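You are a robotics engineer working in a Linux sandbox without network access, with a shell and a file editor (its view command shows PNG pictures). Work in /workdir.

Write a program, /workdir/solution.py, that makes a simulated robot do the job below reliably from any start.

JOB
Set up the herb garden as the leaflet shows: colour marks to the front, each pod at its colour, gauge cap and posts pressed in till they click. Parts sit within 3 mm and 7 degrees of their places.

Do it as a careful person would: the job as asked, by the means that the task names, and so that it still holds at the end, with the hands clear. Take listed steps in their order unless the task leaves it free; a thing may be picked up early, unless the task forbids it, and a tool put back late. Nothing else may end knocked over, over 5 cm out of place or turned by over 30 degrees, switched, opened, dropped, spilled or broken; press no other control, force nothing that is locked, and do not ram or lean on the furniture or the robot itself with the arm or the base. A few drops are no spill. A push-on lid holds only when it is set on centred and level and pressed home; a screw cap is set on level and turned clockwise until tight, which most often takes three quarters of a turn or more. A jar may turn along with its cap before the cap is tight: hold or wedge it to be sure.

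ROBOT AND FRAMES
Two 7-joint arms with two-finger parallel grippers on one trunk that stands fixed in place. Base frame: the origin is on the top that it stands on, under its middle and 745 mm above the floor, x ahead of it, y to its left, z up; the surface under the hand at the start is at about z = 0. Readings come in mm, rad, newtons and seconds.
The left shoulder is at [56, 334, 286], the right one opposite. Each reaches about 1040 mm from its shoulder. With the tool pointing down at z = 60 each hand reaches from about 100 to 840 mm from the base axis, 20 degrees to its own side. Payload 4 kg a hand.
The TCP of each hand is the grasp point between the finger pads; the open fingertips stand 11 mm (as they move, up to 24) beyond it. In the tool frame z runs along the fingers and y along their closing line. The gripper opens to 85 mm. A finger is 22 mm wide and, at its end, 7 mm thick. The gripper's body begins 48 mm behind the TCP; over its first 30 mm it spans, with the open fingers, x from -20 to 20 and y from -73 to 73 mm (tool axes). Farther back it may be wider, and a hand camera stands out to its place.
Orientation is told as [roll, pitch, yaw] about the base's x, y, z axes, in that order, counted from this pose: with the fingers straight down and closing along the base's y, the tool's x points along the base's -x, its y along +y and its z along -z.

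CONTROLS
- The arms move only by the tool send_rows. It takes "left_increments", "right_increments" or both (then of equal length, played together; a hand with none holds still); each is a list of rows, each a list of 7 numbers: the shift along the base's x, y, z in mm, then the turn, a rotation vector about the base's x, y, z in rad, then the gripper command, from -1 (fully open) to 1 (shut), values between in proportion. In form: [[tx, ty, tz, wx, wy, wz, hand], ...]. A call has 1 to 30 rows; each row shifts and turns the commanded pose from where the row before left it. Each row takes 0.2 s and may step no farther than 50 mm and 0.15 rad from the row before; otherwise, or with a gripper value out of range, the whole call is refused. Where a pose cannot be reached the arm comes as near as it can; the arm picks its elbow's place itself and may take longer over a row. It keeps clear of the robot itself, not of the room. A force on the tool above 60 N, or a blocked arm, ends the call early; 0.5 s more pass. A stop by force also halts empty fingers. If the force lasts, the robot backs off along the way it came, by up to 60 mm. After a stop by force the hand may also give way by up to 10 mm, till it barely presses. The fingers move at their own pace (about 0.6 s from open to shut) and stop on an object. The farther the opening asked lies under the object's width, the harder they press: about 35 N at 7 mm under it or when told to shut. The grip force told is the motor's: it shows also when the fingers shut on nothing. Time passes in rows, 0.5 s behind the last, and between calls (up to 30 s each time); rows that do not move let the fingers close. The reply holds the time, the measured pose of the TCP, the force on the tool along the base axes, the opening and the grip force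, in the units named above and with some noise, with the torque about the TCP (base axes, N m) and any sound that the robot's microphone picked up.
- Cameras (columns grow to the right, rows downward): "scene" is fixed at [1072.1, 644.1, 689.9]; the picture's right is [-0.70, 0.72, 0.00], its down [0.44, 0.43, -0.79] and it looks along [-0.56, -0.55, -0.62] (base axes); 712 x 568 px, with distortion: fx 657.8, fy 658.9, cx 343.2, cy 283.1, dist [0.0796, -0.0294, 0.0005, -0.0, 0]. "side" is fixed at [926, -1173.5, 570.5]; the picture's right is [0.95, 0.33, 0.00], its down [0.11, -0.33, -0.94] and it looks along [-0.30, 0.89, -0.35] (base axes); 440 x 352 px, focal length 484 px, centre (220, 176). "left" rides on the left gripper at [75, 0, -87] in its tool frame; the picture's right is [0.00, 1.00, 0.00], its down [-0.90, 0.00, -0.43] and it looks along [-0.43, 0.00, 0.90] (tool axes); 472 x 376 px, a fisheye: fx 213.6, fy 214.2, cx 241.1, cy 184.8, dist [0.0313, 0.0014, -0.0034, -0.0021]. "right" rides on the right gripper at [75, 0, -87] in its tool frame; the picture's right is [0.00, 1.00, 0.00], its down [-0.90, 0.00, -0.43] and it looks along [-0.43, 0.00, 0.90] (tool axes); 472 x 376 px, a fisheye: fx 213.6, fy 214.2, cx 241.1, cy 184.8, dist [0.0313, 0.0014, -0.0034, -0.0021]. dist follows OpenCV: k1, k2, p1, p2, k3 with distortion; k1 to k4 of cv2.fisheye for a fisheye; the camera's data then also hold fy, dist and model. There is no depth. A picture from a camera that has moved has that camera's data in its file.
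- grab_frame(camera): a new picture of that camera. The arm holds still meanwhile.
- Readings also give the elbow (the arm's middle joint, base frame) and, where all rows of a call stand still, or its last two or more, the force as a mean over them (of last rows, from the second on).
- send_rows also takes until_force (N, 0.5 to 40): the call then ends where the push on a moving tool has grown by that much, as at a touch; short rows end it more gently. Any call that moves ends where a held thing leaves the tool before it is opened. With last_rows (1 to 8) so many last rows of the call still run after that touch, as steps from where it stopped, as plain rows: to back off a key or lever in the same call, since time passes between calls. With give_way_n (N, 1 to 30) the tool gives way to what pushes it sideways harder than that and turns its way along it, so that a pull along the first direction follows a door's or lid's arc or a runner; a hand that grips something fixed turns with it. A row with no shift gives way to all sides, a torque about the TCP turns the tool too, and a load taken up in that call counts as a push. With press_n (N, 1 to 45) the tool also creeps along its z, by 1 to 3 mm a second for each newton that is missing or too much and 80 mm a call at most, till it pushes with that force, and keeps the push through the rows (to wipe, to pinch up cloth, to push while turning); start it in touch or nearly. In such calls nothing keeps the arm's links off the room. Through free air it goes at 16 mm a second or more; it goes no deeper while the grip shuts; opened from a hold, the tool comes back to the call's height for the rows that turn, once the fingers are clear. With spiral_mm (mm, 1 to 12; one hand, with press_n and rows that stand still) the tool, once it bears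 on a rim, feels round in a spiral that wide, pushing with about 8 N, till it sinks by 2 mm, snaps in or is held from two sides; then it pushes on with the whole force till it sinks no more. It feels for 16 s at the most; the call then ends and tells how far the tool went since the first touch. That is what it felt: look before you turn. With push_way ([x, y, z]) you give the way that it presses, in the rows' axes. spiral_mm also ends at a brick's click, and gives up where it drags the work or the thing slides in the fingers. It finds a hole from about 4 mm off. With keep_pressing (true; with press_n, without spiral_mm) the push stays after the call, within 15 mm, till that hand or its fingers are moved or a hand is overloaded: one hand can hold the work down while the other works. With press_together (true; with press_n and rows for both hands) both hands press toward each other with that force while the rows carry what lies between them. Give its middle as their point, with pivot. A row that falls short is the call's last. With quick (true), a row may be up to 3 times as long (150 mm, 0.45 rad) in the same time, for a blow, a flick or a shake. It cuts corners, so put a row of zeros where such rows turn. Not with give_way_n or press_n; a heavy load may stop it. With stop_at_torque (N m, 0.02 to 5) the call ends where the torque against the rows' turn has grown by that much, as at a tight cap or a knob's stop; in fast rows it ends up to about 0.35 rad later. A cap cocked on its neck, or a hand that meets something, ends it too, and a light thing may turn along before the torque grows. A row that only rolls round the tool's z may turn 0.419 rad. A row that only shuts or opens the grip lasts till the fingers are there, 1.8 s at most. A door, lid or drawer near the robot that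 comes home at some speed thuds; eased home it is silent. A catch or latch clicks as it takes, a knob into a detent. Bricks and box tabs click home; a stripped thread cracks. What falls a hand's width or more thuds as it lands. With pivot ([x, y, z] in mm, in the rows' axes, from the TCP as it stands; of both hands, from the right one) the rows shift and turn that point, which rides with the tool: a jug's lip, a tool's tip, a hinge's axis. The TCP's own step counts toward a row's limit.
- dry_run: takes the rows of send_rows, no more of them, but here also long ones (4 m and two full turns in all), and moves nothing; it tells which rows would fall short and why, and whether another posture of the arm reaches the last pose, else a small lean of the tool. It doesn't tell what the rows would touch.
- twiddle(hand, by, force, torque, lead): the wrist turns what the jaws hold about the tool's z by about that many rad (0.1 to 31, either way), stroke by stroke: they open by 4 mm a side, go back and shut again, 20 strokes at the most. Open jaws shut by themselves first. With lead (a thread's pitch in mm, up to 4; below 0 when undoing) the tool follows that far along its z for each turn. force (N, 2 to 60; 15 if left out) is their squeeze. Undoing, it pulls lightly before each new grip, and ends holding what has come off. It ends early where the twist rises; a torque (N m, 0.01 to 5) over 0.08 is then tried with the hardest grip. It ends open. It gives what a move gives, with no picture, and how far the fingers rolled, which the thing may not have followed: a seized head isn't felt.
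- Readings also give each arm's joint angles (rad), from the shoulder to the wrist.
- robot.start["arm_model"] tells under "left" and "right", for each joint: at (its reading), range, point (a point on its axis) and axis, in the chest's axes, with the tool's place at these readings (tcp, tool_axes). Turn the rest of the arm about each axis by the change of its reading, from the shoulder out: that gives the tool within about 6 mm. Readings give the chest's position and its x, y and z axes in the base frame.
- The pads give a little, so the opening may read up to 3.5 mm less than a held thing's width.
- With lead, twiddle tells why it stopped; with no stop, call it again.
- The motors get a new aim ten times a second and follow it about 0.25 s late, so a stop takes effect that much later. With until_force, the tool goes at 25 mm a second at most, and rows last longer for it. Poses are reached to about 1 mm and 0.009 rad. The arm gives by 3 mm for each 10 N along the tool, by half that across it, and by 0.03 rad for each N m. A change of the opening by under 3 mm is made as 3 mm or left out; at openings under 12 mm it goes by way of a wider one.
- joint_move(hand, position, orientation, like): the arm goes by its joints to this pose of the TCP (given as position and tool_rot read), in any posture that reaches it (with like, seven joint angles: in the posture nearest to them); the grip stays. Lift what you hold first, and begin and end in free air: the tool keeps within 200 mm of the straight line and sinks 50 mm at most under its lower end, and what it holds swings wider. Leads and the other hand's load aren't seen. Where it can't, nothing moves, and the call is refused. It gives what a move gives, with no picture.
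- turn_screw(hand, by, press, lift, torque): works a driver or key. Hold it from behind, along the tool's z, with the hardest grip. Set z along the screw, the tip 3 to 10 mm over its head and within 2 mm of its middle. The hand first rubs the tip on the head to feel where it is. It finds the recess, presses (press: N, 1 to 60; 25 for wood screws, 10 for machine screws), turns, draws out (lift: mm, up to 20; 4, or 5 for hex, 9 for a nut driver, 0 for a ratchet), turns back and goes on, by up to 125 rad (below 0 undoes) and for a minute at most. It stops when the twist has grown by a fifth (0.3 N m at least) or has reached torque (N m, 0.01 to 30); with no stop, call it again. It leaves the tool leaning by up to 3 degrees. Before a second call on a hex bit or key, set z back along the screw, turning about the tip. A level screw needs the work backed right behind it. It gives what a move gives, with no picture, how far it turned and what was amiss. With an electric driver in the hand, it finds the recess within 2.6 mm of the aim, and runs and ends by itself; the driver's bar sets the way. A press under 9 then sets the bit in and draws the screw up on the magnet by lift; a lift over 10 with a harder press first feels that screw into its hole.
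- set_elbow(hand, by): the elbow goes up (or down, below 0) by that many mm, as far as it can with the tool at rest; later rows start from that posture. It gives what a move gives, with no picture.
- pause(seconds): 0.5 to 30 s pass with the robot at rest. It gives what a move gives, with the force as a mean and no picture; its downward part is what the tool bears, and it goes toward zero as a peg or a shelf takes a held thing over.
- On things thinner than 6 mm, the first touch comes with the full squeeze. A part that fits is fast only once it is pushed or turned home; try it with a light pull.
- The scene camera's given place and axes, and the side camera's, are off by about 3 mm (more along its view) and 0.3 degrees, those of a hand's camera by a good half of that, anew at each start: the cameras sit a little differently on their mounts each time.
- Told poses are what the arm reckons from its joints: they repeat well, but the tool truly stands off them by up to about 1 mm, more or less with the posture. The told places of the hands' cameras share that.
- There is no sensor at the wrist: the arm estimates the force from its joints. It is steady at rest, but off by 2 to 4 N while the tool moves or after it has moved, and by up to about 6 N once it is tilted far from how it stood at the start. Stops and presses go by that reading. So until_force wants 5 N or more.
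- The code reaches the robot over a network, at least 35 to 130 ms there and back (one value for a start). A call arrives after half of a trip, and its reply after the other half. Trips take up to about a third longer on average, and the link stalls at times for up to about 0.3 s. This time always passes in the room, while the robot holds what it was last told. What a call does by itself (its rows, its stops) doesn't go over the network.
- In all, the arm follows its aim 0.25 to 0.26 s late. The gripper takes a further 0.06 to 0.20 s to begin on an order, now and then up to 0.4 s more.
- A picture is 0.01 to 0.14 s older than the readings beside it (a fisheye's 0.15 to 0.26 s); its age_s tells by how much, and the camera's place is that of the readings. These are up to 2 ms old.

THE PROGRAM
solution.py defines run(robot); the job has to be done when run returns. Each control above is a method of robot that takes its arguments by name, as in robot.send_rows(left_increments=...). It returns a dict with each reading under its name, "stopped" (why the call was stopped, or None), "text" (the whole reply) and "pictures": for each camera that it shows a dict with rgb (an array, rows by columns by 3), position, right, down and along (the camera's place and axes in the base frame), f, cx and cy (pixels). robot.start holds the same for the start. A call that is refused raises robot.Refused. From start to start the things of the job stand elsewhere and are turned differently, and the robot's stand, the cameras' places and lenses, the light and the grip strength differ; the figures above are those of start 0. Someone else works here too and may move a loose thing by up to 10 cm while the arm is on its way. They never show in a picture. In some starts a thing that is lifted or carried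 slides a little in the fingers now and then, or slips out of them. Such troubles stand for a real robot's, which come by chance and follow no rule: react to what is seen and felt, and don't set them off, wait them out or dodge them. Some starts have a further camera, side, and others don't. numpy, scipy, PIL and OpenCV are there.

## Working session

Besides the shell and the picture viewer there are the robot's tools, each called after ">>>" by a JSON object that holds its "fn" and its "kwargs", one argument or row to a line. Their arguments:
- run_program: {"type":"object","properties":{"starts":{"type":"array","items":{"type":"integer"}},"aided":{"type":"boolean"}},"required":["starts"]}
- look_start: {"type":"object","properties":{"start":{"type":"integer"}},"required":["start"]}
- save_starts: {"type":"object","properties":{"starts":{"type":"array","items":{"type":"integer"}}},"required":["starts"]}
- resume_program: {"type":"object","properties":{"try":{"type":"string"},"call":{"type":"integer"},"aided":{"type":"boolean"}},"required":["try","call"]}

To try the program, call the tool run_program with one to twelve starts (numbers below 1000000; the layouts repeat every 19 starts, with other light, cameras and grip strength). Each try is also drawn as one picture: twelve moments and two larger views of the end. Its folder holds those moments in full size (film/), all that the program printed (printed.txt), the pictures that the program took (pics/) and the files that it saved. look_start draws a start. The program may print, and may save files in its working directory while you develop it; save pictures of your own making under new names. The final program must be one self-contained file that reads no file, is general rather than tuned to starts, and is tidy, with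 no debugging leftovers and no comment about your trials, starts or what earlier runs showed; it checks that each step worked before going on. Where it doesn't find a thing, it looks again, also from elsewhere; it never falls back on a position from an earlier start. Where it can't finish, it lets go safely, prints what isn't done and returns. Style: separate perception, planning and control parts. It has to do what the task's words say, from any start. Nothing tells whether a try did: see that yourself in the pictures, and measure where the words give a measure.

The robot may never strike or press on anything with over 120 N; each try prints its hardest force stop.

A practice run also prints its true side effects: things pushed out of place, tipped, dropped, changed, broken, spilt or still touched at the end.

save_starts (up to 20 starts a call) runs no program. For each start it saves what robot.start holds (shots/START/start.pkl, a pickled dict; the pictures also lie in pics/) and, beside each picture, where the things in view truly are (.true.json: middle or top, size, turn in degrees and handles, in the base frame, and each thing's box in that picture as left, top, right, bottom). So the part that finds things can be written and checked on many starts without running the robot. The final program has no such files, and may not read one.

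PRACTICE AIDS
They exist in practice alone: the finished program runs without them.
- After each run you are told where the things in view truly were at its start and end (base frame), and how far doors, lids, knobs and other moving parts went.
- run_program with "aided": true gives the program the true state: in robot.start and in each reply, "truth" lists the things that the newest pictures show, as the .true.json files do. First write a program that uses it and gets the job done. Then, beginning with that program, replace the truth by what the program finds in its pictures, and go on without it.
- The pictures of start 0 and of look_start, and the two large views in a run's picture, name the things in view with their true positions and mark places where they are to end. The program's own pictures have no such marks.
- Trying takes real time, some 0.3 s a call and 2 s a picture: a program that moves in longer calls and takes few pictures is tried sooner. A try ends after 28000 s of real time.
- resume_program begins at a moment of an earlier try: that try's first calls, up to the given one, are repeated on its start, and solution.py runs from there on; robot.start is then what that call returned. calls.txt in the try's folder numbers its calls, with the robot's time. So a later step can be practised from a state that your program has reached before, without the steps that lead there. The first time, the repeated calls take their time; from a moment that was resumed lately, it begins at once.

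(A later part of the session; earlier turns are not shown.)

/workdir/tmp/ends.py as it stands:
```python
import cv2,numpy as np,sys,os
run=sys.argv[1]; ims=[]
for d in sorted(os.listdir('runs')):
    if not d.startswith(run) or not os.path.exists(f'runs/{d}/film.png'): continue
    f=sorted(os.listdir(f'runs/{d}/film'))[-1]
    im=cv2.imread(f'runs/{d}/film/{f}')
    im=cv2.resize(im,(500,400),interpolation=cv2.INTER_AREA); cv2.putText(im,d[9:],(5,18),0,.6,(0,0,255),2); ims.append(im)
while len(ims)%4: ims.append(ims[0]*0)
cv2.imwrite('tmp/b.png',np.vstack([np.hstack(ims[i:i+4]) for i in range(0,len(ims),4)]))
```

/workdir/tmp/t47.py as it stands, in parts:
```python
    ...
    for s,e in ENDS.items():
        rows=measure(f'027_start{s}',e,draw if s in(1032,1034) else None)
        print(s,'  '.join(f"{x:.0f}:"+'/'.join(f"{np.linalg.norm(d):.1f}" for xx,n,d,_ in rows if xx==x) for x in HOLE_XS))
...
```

View /workdir/tmp/a1.png

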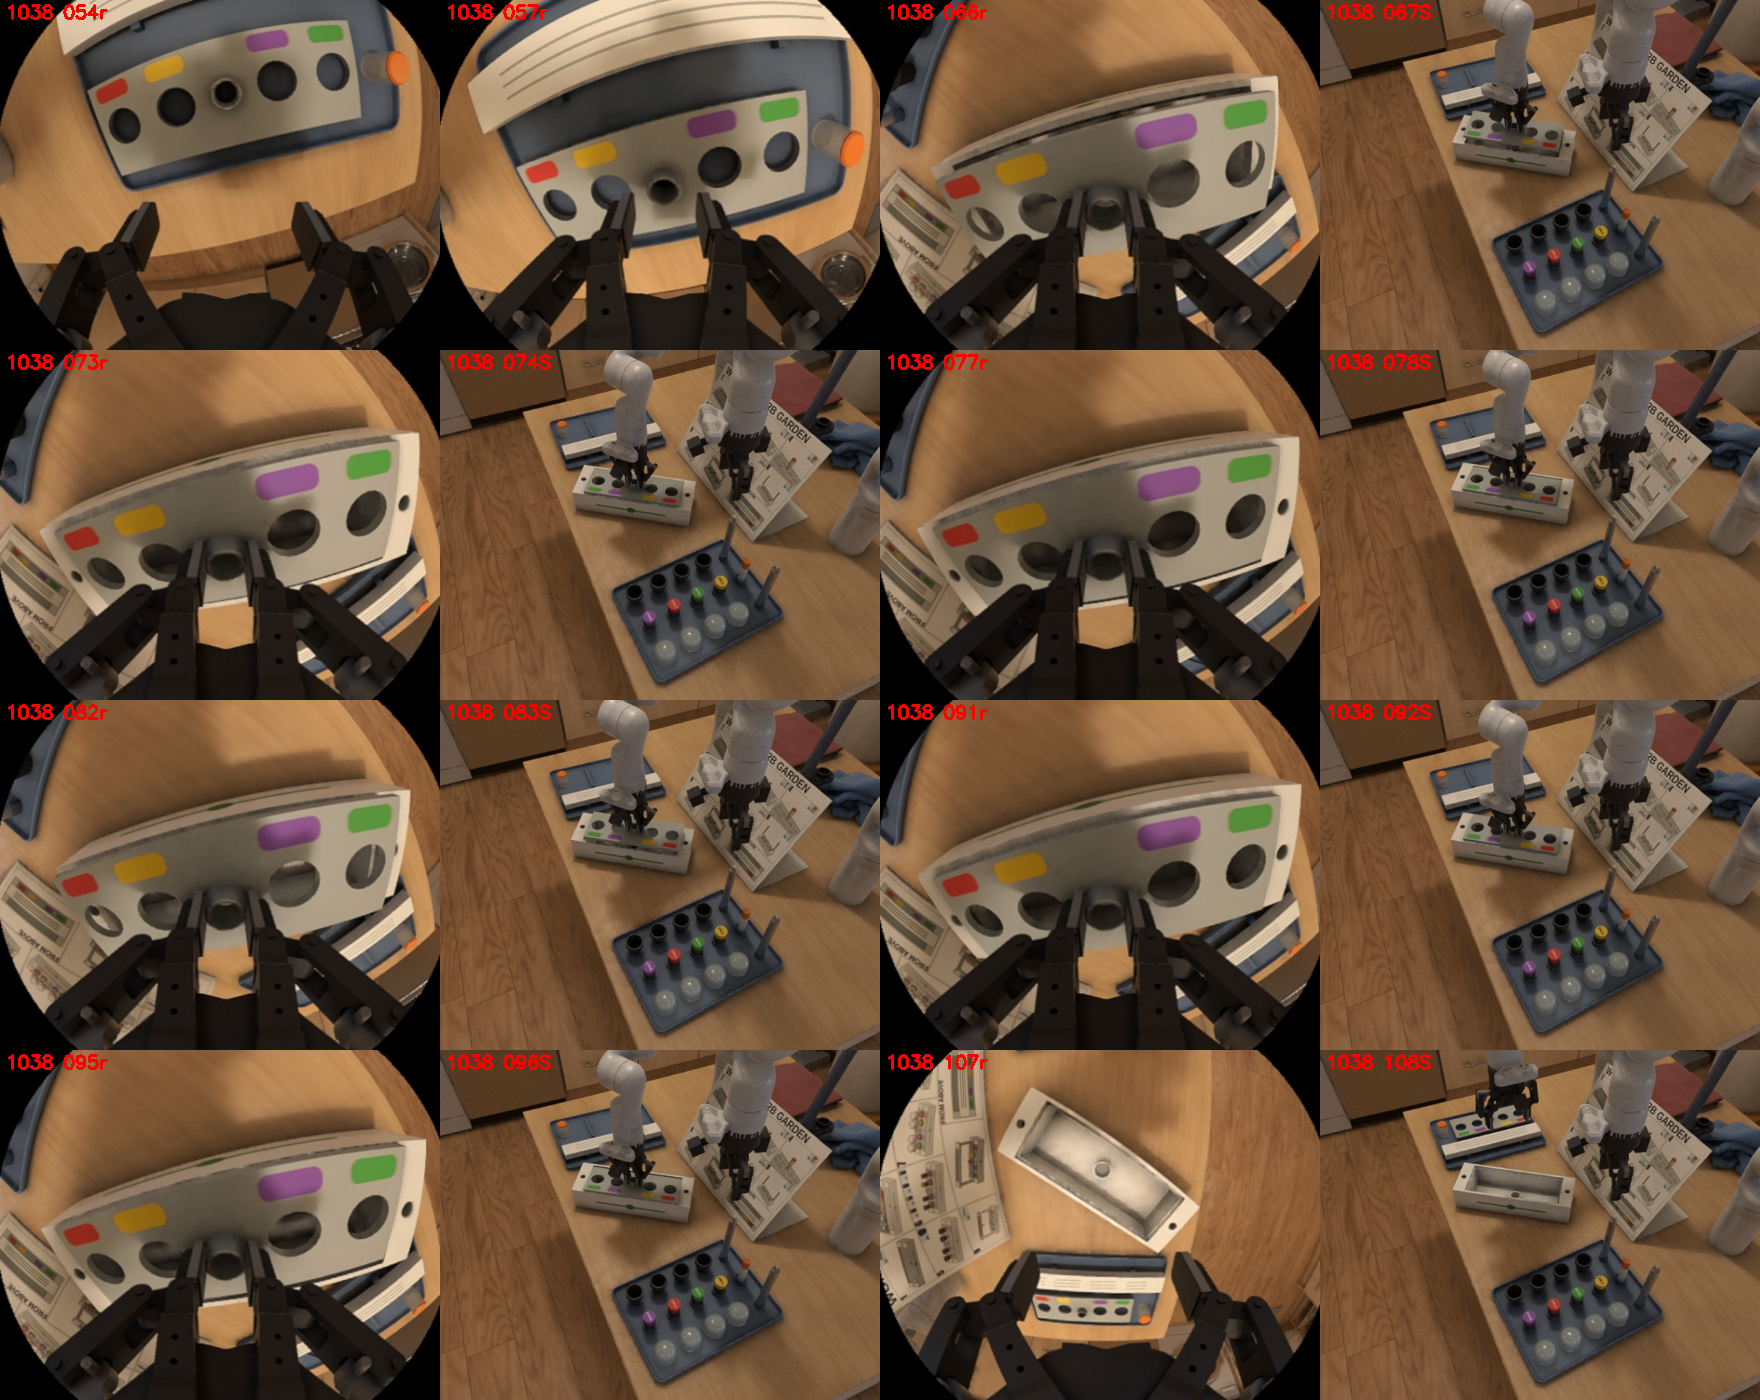

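View /workdir/tmp/b.png

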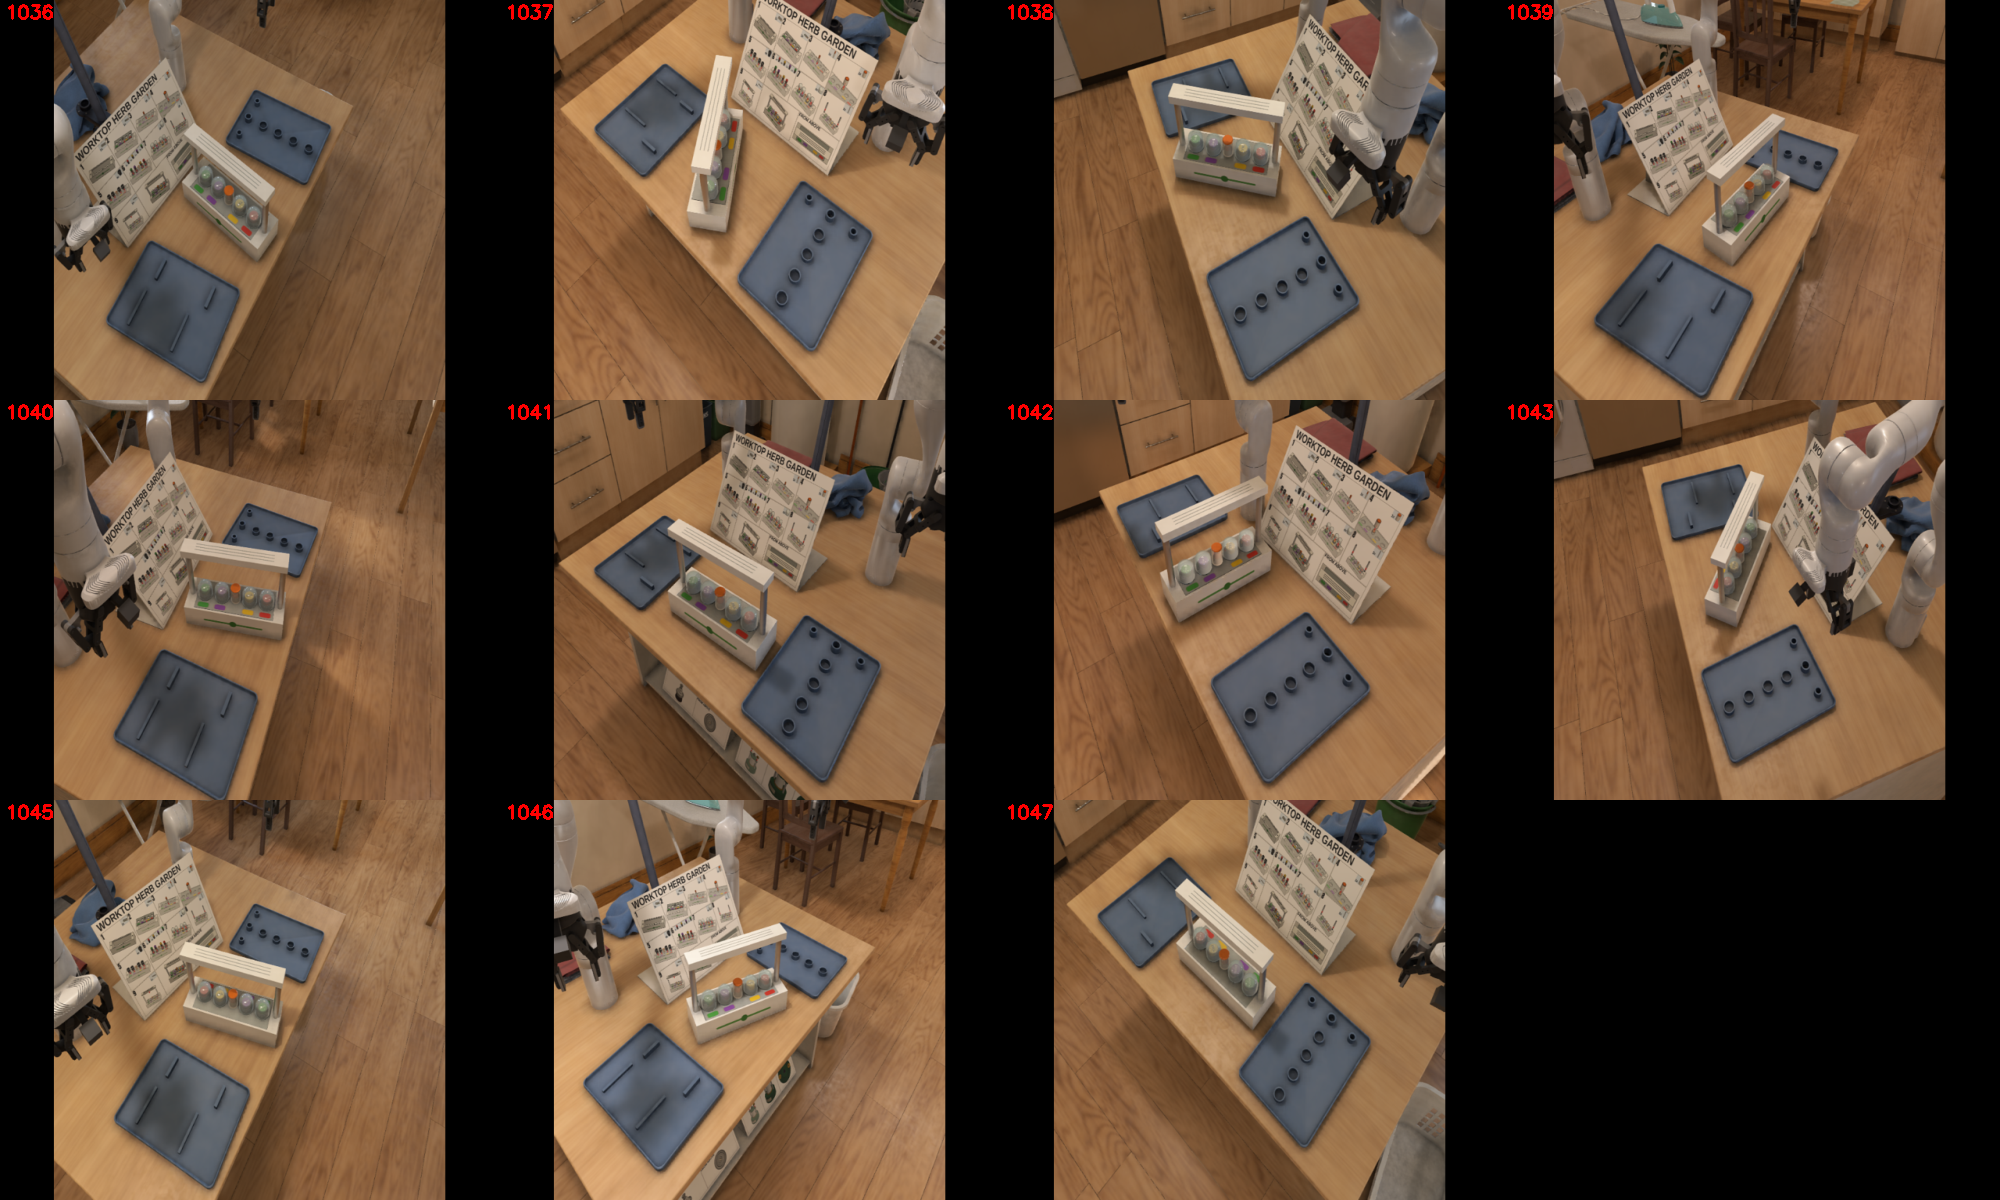

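>>> {"fn": "run_program", "kwargs": {
  "starts": [1048,1049,1050,1051,1052,1053,1054,1055,1056,1057,1058,1063]
}}

```text
start 1048: the program ran to its end; ended at 622 s after 489 calls; force stops 0; side effects: none; picture: runs/029_start1048/film.png
truly, at the start (base frame, mm): herb garden tank middle [483.0, 21.0, 35.0], turned -78.0 degrees; planting deck middle [505.0, -376.0, 24.0], turned -179.0 degrees; level float middle [402.0, 349.0, 51.0], turned 88.0 degrees; pod basket middle [657.0, 267.0, 27.0], turned 88.0 degrees; basil pod middle [531.0, 346.0, 31.0], turned 88.0 degrees; pod dome middle [661.0, 417.0, 26.0], turned 88.0 degrees; pod basket middle [598.0, 259.0, 27.0], turned 89.0 degrees; chive pod middle [659.0, 342.0, 31.0], turned 88.0 degrees; pod dome middle [598.0, 419.0, 26.0], turned 88.0 degrees; pod basket middle [529.0, 271.0, 27.0], turned 88.0 degrees; dill pod middle [467.0, 347.0, 31.0], turned 88.0 degrees; pod dome middle [534.0, 421.0, 26.0], turned 88.0 degrees; pod basket middle [465.0, 272.0, 27.0], turned 88.0 degrees; chilli pod middle [595.0, 344.0, 31.0], turned 88.0 degrees; pod dome middle [470.0, 422.0, 26.0], turned 88.0 degrees; grow lamp middle [530.0, -261.0, 28.0], turned -179.0 degrees
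truly, at the end (base frame, mm): herb garden tank middle [483.0, 21.0, 35.0], turned -78.0 degrees; planting deck middle [483.0, 21.0, 74.0], turned -78.0 degrees; level float middle [482.0, 22.0, 53.0], turned 55.0 degrees; pod basket middle [473.0, 67.0, 61.0], turned 69.0 degrees; basil pod middle [461.0, 122.0, 68.0], turned 55.0 degrees; pod dome middle [461.0, 123.0, 92.0], turned 39.0 degrees; pod basket middle [461.0, 123.0, 61.0], turned 70.0 degrees; chive pod middle [474.0, 66.0, 68.0], turned 40.0 degrees; pod dome middle [473.0, 67.0, 92.0], turned 45.0 degrees; pod basket middle [493.0, -25.0, 61.0], turned 42.0 degrees; dill pod middle [494.0, -26.0, 68.0], turned 42.0 degrees; pod dome middle [493.0, -25.0, 92.0], turned 24.0 degrees; pod basket middle [504.0, -81.0, 61.0], turned 56.0 degrees; chilli pod middle [505.0, -82.0, 68.0], turned 41.0 degrees; pod dome middle [504.0, -81.0, 92.0], turned 55.0 degrees; grow lamp middle [483.0, 21.0, 225.0], turned -78.0 degrees
Setback: the cap is not where it was.
The herb garden is set up.

start 1049: the program ran to its end; ended at 621 s after 486 calls; force stops 0; side effects: none; picture: runs/029_start1049/film.png
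truly, at the start (base frame, mm): herb garden tank middle [517.0, 72.0, 35.0], turned 23.0 degrees; planting deck middle [495.0, -329.0, 24.0], turned 174.0 degrees; level float middle [392.0, 349.0, 51.0], turned 94.0 degrees; pod basket middle [654.0, 293.0, 27.0], turned 94.0 degrees; basil pod middle [521.0, 358.0, 31.0], turned 94.0 degrees; pod dome middle [643.0, 442.0, 26.0], turned 94.0 degrees; pod basket middle [590.0, 288.0, 27.0], turned 94.0 degrees; chive pod middle [648.0, 367.0, 31.0], turned 94.0 degrees; pod dome middle [579.0, 438.0, 26.0], turned 94.0 degrees; pod basket middle [526.0, 283.0, 27.0], turned 94.0 degrees; dill pod middle [457.0, 353.0, 31.0], turned 94.0 degrees; pod dome middle [515.0, 433.0, 26.0], turned 94.0 degrees; pod basket middle [462.0, 279.0, 27.0], turned 94.0 degrees; chilli pod middle [585.0, 363.0, 31.0], turned 94.0 degrees; pod dome middle [451.0, 428.0, 26.0], turned 94.0 degrees; grow lamp middle [535.0, -217.0, 28.0], turned 174.0 degrees
truly, at the end (base frame, mm): herb garden tank middle [518.0, 73.0, 35.0], turned 23.0 degrees; planting deck middle [517.0, 72.0, 74.0], turned 23.0 degrees; level float middle [518.0, 72.0, 53.0], turned 57.0 degrees; pod basket middle [421.0, 31.0, 61.0], turned 53.0 degrees; basil pod middle [421.0, 32.0, 68.0], turned 64.0 degrees; pod dome middle [421.0, 31.0, 92.0], turned 66.0 degrees; pod basket middle [474.0, 54.0, 61.0], turned 87.0 degrees; chive pod middle [474.0, 55.0, 68.0], turned 72.0 degrees; pod dome middle [474.0, 54.0, 92.0], turned 87.0 degrees; pod basket middle [561.0, 92.0, 61.0], turned 87.0 degrees; dill pod middle [561.0, 91.0, 68.0], turned 42.0 degrees; pod dome middle [561.0, 92.0, 92.0], turned 87.0 degrees; pod basket middle [613.0, 113.0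, 61.0], turned 74.0 degrees; chilli pod middle [612.0, 113.0, 68.0], turned 74.0 degrees; pod dome middle [613.0, 113.0, 92.0], turned 53.0 degrees; grow lamp middle [518.0, 73.0, 225.0], turned -157.0 degrees
Setback: the cap is not where it was.
The herb garden is set up.

start 1050: the program ran to its end; ended at 643 s after 463 calls; force stops 0; side effects: none; picture: runs/029_start1050/film.png
truly, at the start (base frame, mm): herb garden tank middle [551.0, -6.0, 35.0], turned 110.0 degrees; planting deck middle [468.0, -392.0, 24.0], turned -180.0 degrees; level float middle [389.0, 347.0, 51.0], turned 92.0 degrees; pod basket middle [649.0, 283.0, 27.0], turned 92.0 degrees; basil pod middle [517.0, 353.0, 31.0], turned 92.0 degrees; pod dome middle [642.0, 433.0, 26.0], turned 92.0 degrees; pod basket middle [585.0, 280.0, 27.0], turned 92.0 degrees; chive pod middle [645.0, 358.0, 31.0], turned 92.0 degrees; pod dome middle [578.0, 430.0, 26.0], turned 92.0 degrees; pod basket middle [521.0, 278.0, 27.0], turned 92.0 degrees; dill pod middle [454.0, 350.0, 31.0], turned 92.0 degrees; pod dome middle [514.0, 428.0, 26.0], turned 92.0 degrees; pod basket middle [457.0, 275.0, 27.0], turned 92.0 degrees; chilli pod middle [581.0, 355.0, 31.0], turned 92.0 degrees; pod dome middle [450.0, 425.0, 26.0], turned 92.0 degrees; grow lamp middle [495.0, -277.0, 28.0], turned -180.0 degrees
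truly, at the end (base frame, mm): herb garden tank middle [549.0, -4.0, 35.0], turned 110.0 degrees; planting deck middle [548.0, -4.0, 74.0], turned 110.0 degrees; level float middle [548.0, -4.0, 53.0], turned 52.0 degrees; pod basket middle [583.0, -102.0, 61.0], turned 53.0 degrees; basil pod middle [583.0, -102.0, 68.0], turned 50.0 degrees; pod dome middle [564.0, -48.0, 92.0], turned 53.0 degrees; pod basket middle [564.0, -48.0, 61.0], turned 53.0 degrees; chive pod middle [563.0, -47.0, 68.0], turned 53.0 degrees; pod dome middle [583.0, -102.0, 92.0], turned 30.0 degrees; pod basket middle [532.0, 40.0, 61.0], turned 53.0 degrees; dill pod middle [531.0, 39.0, 68.0], turned 38.0 degrees; pod dome middle [532.0, 40.0, 92.0], turned 36.0 degrees; pod basket middle [513.0, 93.0, 61.0], turned 68.0 degrees; chilli pod middle [513.0, 93.0, 68.0], turned 68.0 degrees; pod dome middle [513.0, 93.0, 92.0], turned 67.0 degrees; grow lamp middle [548.0, -4.0, 225.0], turned -70.0 degrees
The herb garden is set up.

start 1051: the program ran to its end; ended at 634 s after 461 calls; force stops 0; side effects: none; picture: runs/029_start1051/film.png
truly, at the start (base frame, mm): herb garden tank middle [499.0, 14.0, 35.0], turned 129.0 degrees; planting deck middle [489.0, -395.0, 24.0], turned -176.0 degrees; level float middle [388.0, 345.0, 51.0], turned 90.0 degrees; pod basket middle [645.0, 270.0, 27.0], turned 90.0 degrees; basil pod middle [517.0, 345.0, 31.0], turned 90.0 degrees; pod dome middle [645.0, 420.0, 26.0], turned 90.0 degrees; pod basket middle [581.0, 270.0, 27.0], turned 90.0 degrees; chive pod middle [645.0, 345.0, 31.0], turned 90.0 degrees; pod dome middle [581.0, 420.0, 26.0], turned 90.0 degrees; pod basket middle [517.0, 270.0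, 27.0], turned 90.0 degrees; dill pod middle [453.0, 345.0, 31.0], turned 90.0 degrees; pod dome middle [517.0, 420.0, 26.0], turned 90.0 degrees; pod basket middle [453.0, 270.0, 27.0], turned 90.0 degrees; chilli pod middle [581.0, 345.0, 31.0], turned 90.0 degrees; pod dome middle [446.0, 411.0, 26.0], turned -22.0 degrees; grow lamp middle [522.0, -253.0, 28.0], turned 15.0 degrees
truly, at the end (base frame, mm): herb garden tank middle [498.0, 14.0, 35.0], turned 128.0 degrees; planting deck middle [498.0, 13.0, 74.0], turned 128.0 degrees; level float middle [498.0, 13.0, 53.0], turned 52.0 degrees; pod basket middle [561.0, -70.0, 61.0], turned 53.0 degrees; basil pod middle [562.0, -69.0, 68.0], turned 53.0 degrees; pod dome middle [469.0, 50.0, 92.0], turned 51.0 degrees; pod basket middle [526.0, -24.0, 61.0], turned 68.0 degrees; chive pod middle [526.0, -24.0, 68.0], turned 52.0 degrees; pod dome middle [526.0, -24.0, 92.0], turned 38.0 degrees; pod basket middle [469.0, 50.0, 61.0], turned 69.0 degrees; dill pod middle [469.0, 51.0, 68.0], turned 53.0 degrees; pod dome middle [561.0, -70.0, 92.0], turned 38.0 degrees; pod basket middle [434.0, 95.0, 61.0], turned 70.0 degrees; chilli pod middle [435.0, 95.0, 68.0], turned 54.0 degrees; pod dome middle [434.0, 95.0, 92.0], turned -17.0 degrees; grow lamp middle [498.0, 13.0, 225.0], turned 128.0 degrees
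The herb garden is set up.

start 1052: the program ran to its end; ended at 577 s after 452 calls; force stops 0; side effects: none; picture: runs/029_start1052/film.png
truly, at the start (base frame, mm): herb garden tank middle [526.0, 151.0, 35.0], turned 13.0 degrees; planting deck middle [491.0, -243.0, 24.0], turned -179.0 degrees; level float middle [385.0, 448.0, 51.0], turned 89.0 degrees; pod basket middle [640.0, 369.0, 27.0], turned 89.0 degrees; basil pod middle [514.0, 446.0, 31.0], turned 89.0 degrees; pod dome middle [643.0, 519.0, 26.0], turned 89.0 degrees; pod basket middle [580.0, 348.0, 27.0], turned -98.0 degrees; chive pod middle [642.0, 444.0, 31.0], turned 89.0 degrees; pod dome middle [579.0, 520.0, 26.0], turned 89.0 degrees; pod basket middle [512.0, 371.0, 27.0], turned 89.0 degrees; dill pod middle [450.0, 447.0, 31.0], turned 89.0 degrees; pod dome middle [515.0, 521.0, 26.0], turned 89.0 degrees; pod basket middle [448.0, 372.0, 27.0], turned 89.0 degrees; chilli pod middle [578.0, 445.0, 31.0], turned 89.0 degrees; pod dome middle [451.0, 522.0, 26.0], turned 89.0 degrees; grow lamp middle [516.0, -128.0, 28.0], turned -179.0 degrees
truly, at the end (base frame, mm): herb garden tank middle [518.0, 152.0, 35.0], turned 12.0 degrees; planting deck middle [518.0, 153.0, 74.0], turned 12.0 degrees; level float middle [518.0, 152.0, 53.0], turned 41.0 degrees; pod basket middle [473.0, 143.0, 61.0], turned 59.0 degrees; basil pod middle [416.0, 130.0, 68.0], turned 56.0 degrees; pod dome middle [417.0, 131.0, 92.0], turned 72.0 degrees; pod basket middle [417.0, 131.0, 61.0], turned -131.0 degrees; chive pod middle [472.0, 142.0, 68.0], turned 73.0 degrees; pod dome middle [473.0, 143.0, 92.0], turned 87.0 degrees; pod basket middle [564.0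, 162.0, 61.0], turned 70.0 degrees; dill pod middle [564.0, 163.0, 68.0], turned 41.0 degrees; pod dome middle [564.0, 162.0, 92.0], turned 88.0 degrees; pod basket middle [620.0, 175.0, 61.0], turned 50.0 degrees; chilli pod middle [620.0, 175.0, 68.0], turned 57.0 degrees; pod dome middle [620.0, 175.0, 92.0], turned 57.0 degrees; grow lamp middle [517.0, 152.0, 225.0], turned -168.0 degrees
The herb garden is set up.

start 1053: the program ran to its end; ended at 600 s after 471 calls; force stops 0; side effects: none; picture: runs/029_start1053/film.png
truly, at the start (base frame, mm): herb garden tank middle [560.0, 64.0, 35.0], turned -83.0 degrees; planting deck middle [502.0, -315.0, 24.0], turned 178.0 degrees; level float middle [388.0, 389.0, 51.0], turned 89.0 degrees; pod basket middle [644.0, 311.0, 27.0], turned 89.0 degrees; basil pod middle [517.0, 388.0, 31.0], turned 89.0 degrees; pod dome middle [646.0, 461.0, 26.0], turned 89.0 degrees; pod basket middle [580.0, 312.0, 27.0], turned 89.0 degrees; chive pod middle [645.0, 386.0, 31.0], turned 89.0 degrees; pod dome middle [582.0, 462.0, 26.0], turned 89.0 degrees; pod basket middle [516.0, 313.0, 27.0], turned 89.0 degrees; dill pod middle [453.0, 389.0, 31.0], turned 89.0 degrees; pod dome middle [518.0, 463.0, 26.0], turned 89.0 degrees; pod basket middle [439.0, 312.0, 27.0], turned -109.0 degrees; chilli pod middle [581.0, 387.0, 31.0], turned 89.0 degrees; pod dome middle [454.0, 464.0, 26.0], turned 89.0 degrees; grow lamp middle [535.0, -202.0, 28.0], turned 178.0 degrees
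truly, at the end (base frame, mm): herb garden tank middle [559.0, 63.0, 35.0], turned -83.0 degrees; planting deck middle [559.0, 64.0, 74.0], turned -83.0 degrees; level float middle [559.0, 64.0, 53.0], turned 51.0 degrees; pod basket middle [546.0, 168.0, 61.0], turned 66.0 degrees; basil pod middle [547.0, 167.0, 68.0], turned 52.0 degrees; pod dome middle [565.0, 18.0, 92.0], turned 51.0 degrees; pod basket middle [554.0, 111.0, 61.0], turned 39.0 degrees; chive pod middle [553.0, 111.0, 68.0], turned 38.0 degrees; pod dome middle [554.0, 111.0, 92.0], turned 20.0 degrees; pod basket middle [565.0, 18.0, 61.0], turned 51.0 degrees; dill pod middle [566.0, 18.0, 68.0], turned 36.0 degrees; pod dome middle [546.0, 168.0, 92.0], turned 33.0 degrees; pod basket middle [572.0, -40.0, 61.0], turned -162.0 degrees; chilli pod middle [572.0, -38.0, 68.0], turned 52.0 degrees; pod dome middle [572.0, -40.0, 92.0], turned 50.0 degrees; grow lamp middle [559.0, 64.0, 225.0], turned -83.0 degrees
The herb garden is set up.

start 1054: the program ran to its end; ended at 694 s after 496 calls; force stops 0; side effects: none; picture: runs/029_start1054/film.png
truly, at the start (base frame, mm): herb garden tank middle [553.0, 65.0, 35.0], turned 23.0 degrees; planting deck middle [510.0, -264.0, 24.0], turned -179.0 degrees; level float middle [393.0, 441.0, 51.0], turned 87.0 degrees; pod basket middle [646.0, 353.0, 27.0], turned 87.0 degrees; basil pod middle [522.0, 434.0, 31.0], turned 87.0 degrees; pod dome middle [654.0, 503.0, 26.0], turned 87.0 degrees; pod basket middle [582.0, 356.0, 27.0], turned 87.0 degrees; chive pod middle [650.0, 428.0, 31.0], turned 87.0 degrees; pod dome middle [590.0, 506.0, 26.0], turned 87.0 degrees; pod basket middle [518.0, 359.0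, 27.0], turned 87.0 degrees; dill pod middle [458.0, 438.0, 31.0], turned 87.0 degrees; pod dome middle [526.0, 509.0, 26.0], turned 87.0 degrees; pod basket middle [454.0, 363.0, 27.0], turned 87.0 degrees; chilli pod middle [586.0, 431.0, 31.0], turned 87.0 degrees; pod dome middle [448.0, 509.0, 26.0], turned 1.0 degrees; grow lamp middle [537.0, -148.0, 28.0], turned -179.0 degrees
truly, at the end (base frame, mm): herb garden tank middle [553.0, 65.0, 35.0], turned 22.0 degrees; planting deck middle [553.0, 65.0, 74.0], turned 22.0 degrees; level float middle [552.0, 65.0, 53.0], turned 34.0 degrees; pod basket middle [457.0, 26.0, 61.0], turned 51.0 degrees; basil pod middle [457.0, 26.0, 68.0], turned 64.0 degrees; pod dome middle [457.0, 26.0, 92.0], turned 80.0 degrees; pod basket middle [510.0, 47.0, 61.0], turned 82.0 degrees; chive pod middle [511.0, 47.0, 68.0], turned 82.0 degrees; pod dome middle [510.0, 47.0, 92.0], turned 99.0 degrees; pod basket middle [595.0, 82.0, 61.0], turned 80.0 degrees; dill pod middle [595.0, 82.0, 68.0], turned 50.0 degrees; pod dome middle [595.0, 82.0, 92.0], turned 80.0 degrees; pod basket middle [648.0, 104.0, 61.0], turned 62.0 degrees; chilli pod middle [648.0, 104.0, 68.0], turned 47.0 degrees; pod dome middle [648.0, 104.0, 92.0], turned -96.0 degrees; grow lamp middle [552.0, 65.0, 225.0], turned -158.0 degrees
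Setback: the cap is not where it was.
The herb garden is set up.

start 1055: the program ran to its end; ended at 592 s after 459 calls; force stops 0; side effects: none; picture: runs/029_start1055/film.png
truly, at the start (base frame, mm): herb garden tank middle [529.0, 28.0, 35.0], turned -7.0 degrees; planting deck middle [504.0, -347.0, 24.0], turned -174.0 degrees; level float middle [402.0, 353.0, 51.0], turned 93.0 degrees; pod basket middle [663.0, 293.0, 27.0], turned 93.0 degrees; basil pod middle [531.0, 361.0, 31.0], turned 93.0 degrees; pod dome middle [654.0, 443.0, 26.0], turned 93.0 degrees; pod basket middle [599.0, 289.0, 27.0], turned 93.0 degrees; chive pod middle [659.0, 368.0, 31.0], turned 93.0 degrees; pod dome middle [590.0, 439.0, 26.0], turned 93.0 degrees; pod basket middle [535.0, 286.0, 27.0], turned 93.0 degrees; dill pod middle [467.0, 357.0, 31.0], turned 93.0 degrees; pod dome middle [527.0, 435.0, 26.0], turned 93.0 degrees; pod basket middle [471.0, 282.0, 27.0], turned 93.0 degrees; chilli pod middle [595.0, 364.0, 31.0], turned 93.0 degrees; pod dome middle [463.0, 432.0, 26.0], turned 93.0 degrees; grow lamp middle [520.0, -229.0, 28.0], turned -174.0 degrees
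truly, at the end (base frame, mm): herb garden tank middle [531.0, 27.0, 35.0], turned -7.0 degrees; planting deck middle [531.0, 28.0, 74.0], turned -7.0 degrees; level float middle [531.0, 27.0, 53.0], turned 56.0 degrees; pod basket middle [428.0, 41.0, 61.0], turned 55.0 degrees; basil pod middle [427.0, 42.0, 68.0], turned 55.0 degrees; pod dome middle [428.0, 41.0, 92.0], turned 55.0 degrees; pod basket middle [485.0, 33.0, 61.0], turned 55.0 degrees; chive pod middle [485.0, 33.0, 68.0], turned 55.0 degrees; pod dome middle [485.0, 33.0, 92.0], turned 55.0 degrees; pod basket middle [578.0, 22.0, 61.0], turned 55.0 degrees; dill pod middle [578.0, 21.0, 68.0], turned 70.0 degrees; pod dome middle [578.0, 22.0, 92.0], turned 55.0 degrees; pod basket middle [633.0, 14.0, 61.0], turned 116.0 degrees; chilli pod middle [633.0, 15.0, 68.0], turned 55.0 degrees; pod dome middle [634.0, 14.0, 92.0], turned 26.0 degrees; grow lamp middle [531.0, 28.0, 225.0], turned 173.0 degrees
The herb garden is set up.

start 1056: the program ran to its end; ended at 616 s after 461 calls; force stops 0; side effects: none; picture: runs/029_start1056/film.png
truly, at the start (base frame, mm): herb garden tank middle [520.0, -17.0, 35.0], turned -147.0 degrees; planting deck middle [501.0, -366.0, 24.0], turned -178.0 degrees; level float middle [392.0, 327.0, 51.0], turned 93.0 degrees; pod basket middle [653.0, 267.0, 27.0], turned 93.0 degrees; basil pod middle [521.0, 335.0, 31.0], turned 93.0 degrees; pod dome middle [644.0, 417.0, 26.0], turned 93.0 degrees; pod basket middle [589.0, 263.0, 27.0], turned 93.0 degrees; chive pod middle [648.0, 342.0, 31.0], turned 93.0 degrees; pod dome middle [580.0, 413.0, 26.0], turned 93.0 degrees; pod basket middle [525.0, 260.0, 27.0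], turned 93.0 degrees; dill pod middle [457.0, 331.0, 31.0], turned 93.0 degrees; pod dome middle [516.0, 410.0, 26.0], turned 93.0 degrees; pod basket middle [461.0, 256.0, 27.0], turned 93.0 degrees; chilli pod middle [584.0, 338.0, 31.0], turned 93.0 degrees; pod dome middle [452.0, 406.0, 26.0], turned 93.0 degrees; grow lamp middle [524.0, -249.0, 28.0], turned -178.0 degrees
truly, at the end (base frame, mm): herb garden tank middle [519.0, -10.0, 35.0], turned -147.0 degrees; planting deck middle [519.0, -10.0, 74.0], turned -147.0 degrees; level float middle [518.0, -10.0, 53.0], turned 51.0 degrees; pod basket middle [608.0, 46.0, 61.0], turned 62.0 degrees; basil pod middle [608.0, 46.0, 68.0], turned 77.0 degrees; pod dome middle [608.0, 46.0, 92.0], turned 77.0 degrees; pod basket middle [558.0, 15.0, 61.0], turned 95.0 degrees; chive pod middle [558.0, 15.0, 68.0], turned 81.0 degrees; pod dome middle [558.0, 14.0, 92.0], turned 95.0 degrees; pod basket middle [479.0, -36.0, 61.0], turned 96.0 degrees; dill pod middle [480.0, -36.0, 68.0], turned 51.0 degrees; pod dome middle [479.0, -36.0, 92.0], turned 96.0 degrees; pod basket middle [431.0, -66.0, 61.0], turned 68.0 degrees; chilli pod middle [431.0, -66.0, 68.0], turned 52.0 degrees; pod dome middle [431.0, -66.0, 92.0], turned 0.0 degrees; grow lamp middle [518.0, -10.0, 225.0], turned -147.0 degrees
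The herb garden is set up.

start 1057: the program ran to its end; ended at 651 s after 489 calls; force stops 0; side effects: none; picture: runs/029_start1057/film.png
truly, at the start (base frame, mm): herb garden tank middle [527.0, -27.0, 35.0], turned 144.0 degrees; planting deck middle [467.0, -398.0, 24.0], turned 178.0 degrees; level float middle [389.0, 323.0, 51.0], turned 94.0 degrees; pod basket middle [650.0, 265.0, 27.0], turned 94.0 degrees; basil pod middle [518.0, 331.0, 31.0], turned 94.0 degrees; pod dome middle [640.0, 414.0, 26.0], turned 94.0 degrees; pod basket middle [587.0, 261.0, 27.0], turned 94.0 degrees; chive pod middle [645.0, 340.0, 31.0], turned 94.0 degrees; pod dome middle [577.0, 410.0, 26.0], turned 94.0 degrees; pod basket middle [523.0, 256.0, 27.0], turned 94.0 degrees; dill pod middle [454.0, 327.0, 31.0], turned 94.0 degrees; pod dome middle [513.0, 406.0, 26.0], turned 94.0 degrees; pod basket middle [459.0, 252.0, 27.0], turned 94.0 degrees; chilli pod middle [582.0, 335.0, 31.0], turned 94.0 degrees; pod dome middle [449.0, 402.0, 26.0], turned 94.0 degrees; grow lamp middle [500.0, -284.0, 28.0], turned 178.0 degrees
truly, at the end (base frame, mm): herb garden tank middle [524.0, -19.0, 35.0], turned 146.0 degrees; planting deck middle [524.0, -18.0, 74.0], turned 146.0 degrees; level float middle [523.0, -18.0, 53.0], turned 60.0 degrees; pod basket middle [610.0, -77.0, 61.0], turned 71.0 degrees; basil pod middle [609.0, -77.0, 68.0], turned 56.0 degrees; pod dome middle [610.0, -77.0, 92.0], turned 45.0 degrees; pod basket middle [484.0, 8.0, 61.0], turned 151.0 degrees; chive pod middle [562.0, -46.0, 68.0], turned 71.0 degrees; pod dome middle [563.0, -45.0, 92.0], turned 45.0 degrees; pod basket middle [563.0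, -45.0, 61.0], turned 72.0 degrees; dill pod middle [485.0, 8.0, 68.0], turned 62.0 degrees; pod dome middle [484.0, 8.0, 92.0], turned 44.0 degrees; pod basket middle [438.0, 39.0, 61.0], turned 87.0 degrees; chilli pod middle [439.0, 41.0, 68.0], turned 57.0 degrees; pod dome middle [438.0, 39.0, 92.0], turned 105.0 degrees; grow lamp middle [523.0, -18.0, 225.0], turned 146.0 degrees
Setback: the basket is not where it was.
The herb garden is set up.

start 1058: the program ran to its end; ended at 638 s after 464 calls; force stops 0; side effects: none; picture: runs/029_start1058/film.png
truly, at the start (base frame, mm): herb garden tank middle [535.0, -106.0, 35.0], turned 84.0 degrees; planting deck middle [483.0, -500.0, 24.0], turned -177.0 degrees; level float middle [388.0, 245.0, 51.0], turned 90.0 degrees; pod basket middle [645.0, 170.0, 27.0], turned 90.0 degrees; basil pod middle [517.0, 245.0, 31.0], turned 90.0 degrees; pod dome middle [645.0, 320.0, 26.0], turned 90.0 degrees; pod basket middle [581.0, 170.0, 27.0], turned 90.0 degrees; chive pod middle [645.0, 245.0, 31.0], turned 90.0 degrees; pod dome middle [581.0, 320.0, 26.0], turned 90.0 degrees; pod basket middle [517.0, 170.0, 27.0], turned 90.0 degrees; dill pod middle [453.0, 245.0, 31.0], turned 90.0 degrees; pod dome middle [517.0, 320.0, 26.0], turned 90.0 degrees; pod basket middle [439.0, 148.0, 27.0], turned 11.0 degrees; chilli pod middle [581.0, 245.0, 31.0], turned 90.0 degrees; pod dome middle [444.0, 301.0, 26.0], turned 102.0 degrees; grow lamp middle [407.0, -392.0, 28.0], turned -3.0 degrees
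truly, at the end (base frame, mm): herb garden tank middle [531.0, -104.0, 35.0], turned 84.0 degrees; planting deck middle [530.0, -103.0, 74.0], turned 84.0 degrees; level float middle [531.0, -103.0, 53.0], turned 54.0 degrees; pod basket middle [536.0, -57.0, 61.0], turned 25.0 degrees; basil pod middle [520.0, -207.0, 68.0], turned 56.0 degrees; pod dome middle [520.0, -206.0, 92.0], turned 38.0 degrees; pod basket middle [541.0, 1.0, 61.0], turned 66.0 degrees; chive pod middle [528.0, -150.0, 68.0], turned 25.0 degrees; pod dome middle [526.0, -150.0, 92.0], turned 25.0 degrees; pod basket middle [520.0, -206.0, 61.0], turned 55.0 degrees; dill pod middle [537.0, -56.0, 68.0], turned 71.0 degrees; pod dome middle [536.0, -57.0, 92.0], turned 7.0 degrees; pod basket middle [526.0, -150.0, 61.0], turned -23.0 degrees; chilli pod middle [541.0, 1.0, 68.0], turned 67.0 degrees; pod dome middle [541.0, 1.0, 92.0], turned 79.0 degrees; grow lamp middle [530.0, -103.0, 225.0], turned 84.0 degrees
The herb garden is set up.

start 1063: the program ran to its end; ended at 631 s after 452 calls; force stops 0; side effects: none; picture: runs/029_start1063/film.png
truly, at the start (base frame, mm): herb garden tank middle [524.0, -35.0, 35.0], turned -161.0 degrees; planting deck middle [488.0, -337.0, 24.0], turned 178.0 degrees; level float middle [397.0, 350.0, 51.0], turned 85.0 degrees; pod basket middle [647.0, 253.0, 27.0], turned 85.0 degrees; basil pod middle [526.0, 339.0, 31.0], turned 85.0 degrees; pod dome middle [659.0, 403.0, 26.0], turned 85.0 degrees; pod basket middle [583.0, 259.0, 27.0], turned 85.0 degrees; chive pod middle [653.0, 328.0, 31.0], turned 85.0 degrees; pod dome middle [596.0, 408.0, 26.0], turned 85.0 degrees; pod basket middle [519.0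, 264.0, 27.0], turned 85.0 degrees; dill pod middle [462.0, 344.0, 31.0], turned 85.0 degrees; pod dome middle [532.0, 413.0, 26.0], turned 85.0 degrees; pod basket middle [451.0, 252.0, 27.0], turned 93.0 degrees; chilli pod middle [589.0, 333.0, 31.0], turned 85.0 degrees; pod dome middle [468.0, 419.0, 26.0], turned 85.0 degrees; grow lamp middle [521.0, -223.0, 28.0], turned 178.0 degrees
truly, at the end (base frame, mm): herb garden tank middle [524.0, -35.0, 35.0], turned -161.0 degrees; planting deck middle [524.0, -35.0, 74.0], turned -161.0 degrees; level float middle [524.0, -35.0, 53.0], turned 44.0 degrees; pod basket middle [622.0, -1.0, 61.0], turned 57.0 degrees; basil pod middle [622.0, -1.0, 68.0], turned 57.0 degrees; pod dome middle [622.0, -1.0, 92.0], turned 76.0 degrees; pod basket middle [569.0, -19.0, 61.0], turned 74.0 degrees; chive pod middle [569.0, -19.0, 68.0], turned 73.0 degrees; pod dome middle [569.0, -19.0, 92.0], turned 90.0 degrees; pod basket middle [481.0, -50.0, 61.0], turned 58.0 degrees; dill pod middle [481.0, -50.0, 68.0], turned 29.0 degrees; pod dome middle [481.0, -50.0, 92.0], turned 95.0 degrees; pod basket middle [426.0, -69.0, 61.0], turned 65.0 degrees; chilli pod middle [425.0, -68.0, 68.0], turned 43.0 degrees; pod dome middle [426.0, -69.0, 92.0], turned 58.0 degrees; grow lamp middle [524.0, -35.0, 225.0], turned -161.0 degrees
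The herb garden is set up.
```

```bash
cd /workdir && cmp solution.py tmp/solution_v13.py && echo same && sed -e 's/^ENDS=.*/ENDS={1048:(483,21,-78),1049:(518,73,23),1050:(549,-4,110),1051:(498,14,128),1052:(518,152,12),1053:(559,63,-83),1054:(553,65,22),1055:(531,27,-7),1056:(519,-10,-147),1057:(524,-19,146),1058:(531,-104,84),1063:(524,-35,-161)}/' -e "s/027_start/029_start/" -e 's/(1032,1034)/(1058,)/g' tmp/t47.py > tmp/t49.py && python3 tmp/t49.py; python3 tmp/ends.py 029; python3 tmp/lint.py solution.py; grep -n "open(\|truth\|pickle\|imwrite" solution.py | head
```

```text
same
1048 -104:0.9/0.8/1.0  -47:1.5/1.3/1.5/1.8  47:1.3/1.5  104:1.5/1.5
1049 -104:0.7/0.3/1.0  -47:0.3/0.3/0.4  47:0.6/0.4  104:2.0
1050 -104:1.0/0.8/0.8/0.7  -47:1.8/1.6/1.4/1.6  47:2.2/2.2/2.2/2.2  104:1.2/1.3/1.2
1051 -104:0.7/0.6/0.5  -47:0.6/0.7/0.5/1.3  47:0.8/0.9/0.5/0.7  104:1.0/1.0/0.9
1052 -104:1.0/0.8/0.9  -47:0.6/0.9/0.6  47:1.3/1.3  104:1.3/1.2/0.7/1.1
1053 -104:0.6/0.9/1.0  -47:0.8/0.1  47:1.3/1.4/1.9/1.4  104:1.1/0.9/1.2
1054 -104:0.7/0.6/1.2  -47:1.6/1.5/1.8  47:1.3/1.0  104:1.0
1055 -104:1.3/1.1/1.0  -47:0.5/0.6/0.9  47:0.3/0.4/0.7/0.6  104:1.5/1.1
1056 -104:1.5/1.4/1.2  -47:0.3/0.1/0.5/1.0  47:1.4/1.6/0.9/1.3  104:0.9/0.8/0.6
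1057 -104:0.2  -47:0.6/1.6  47:0.4/0.5/0.6/0.4  104:1.9/2.1/1.6
1058 -104:0.6/0.6  -47:1.2  47:1.7/1.8/1.3/1.5  104:1.1/1.1/0.6
       -104.0 414_right [-0.59  0.  ] 0.71
       47.0 435_left [ 1.45 -0.97] 0.96
       104.0 435_left [0.8 0.8] 0.96
       47.0 442_left [ 1.46 -1.05] 0.96
       104.0 442_left [0.75 0.78] 1.0
       -104.0 455_right [0.58 0.28] 0.88
       -47.0 455_right [ 0.24 -1.18] 0.92
       47.0 455_right [ 0.54 -1.21] 0.91
       47.0 459_right [ 0.9  -1.23] 0.96
       104.0 459_right [0.46 0.38] 0.92
1063 -104:0.8  -47:1.0/0.4  47:1.2/1.1/1.0  104:0.4/0.2/0.4
unused run 2330
2334 lines; >120: 0 max 120
```

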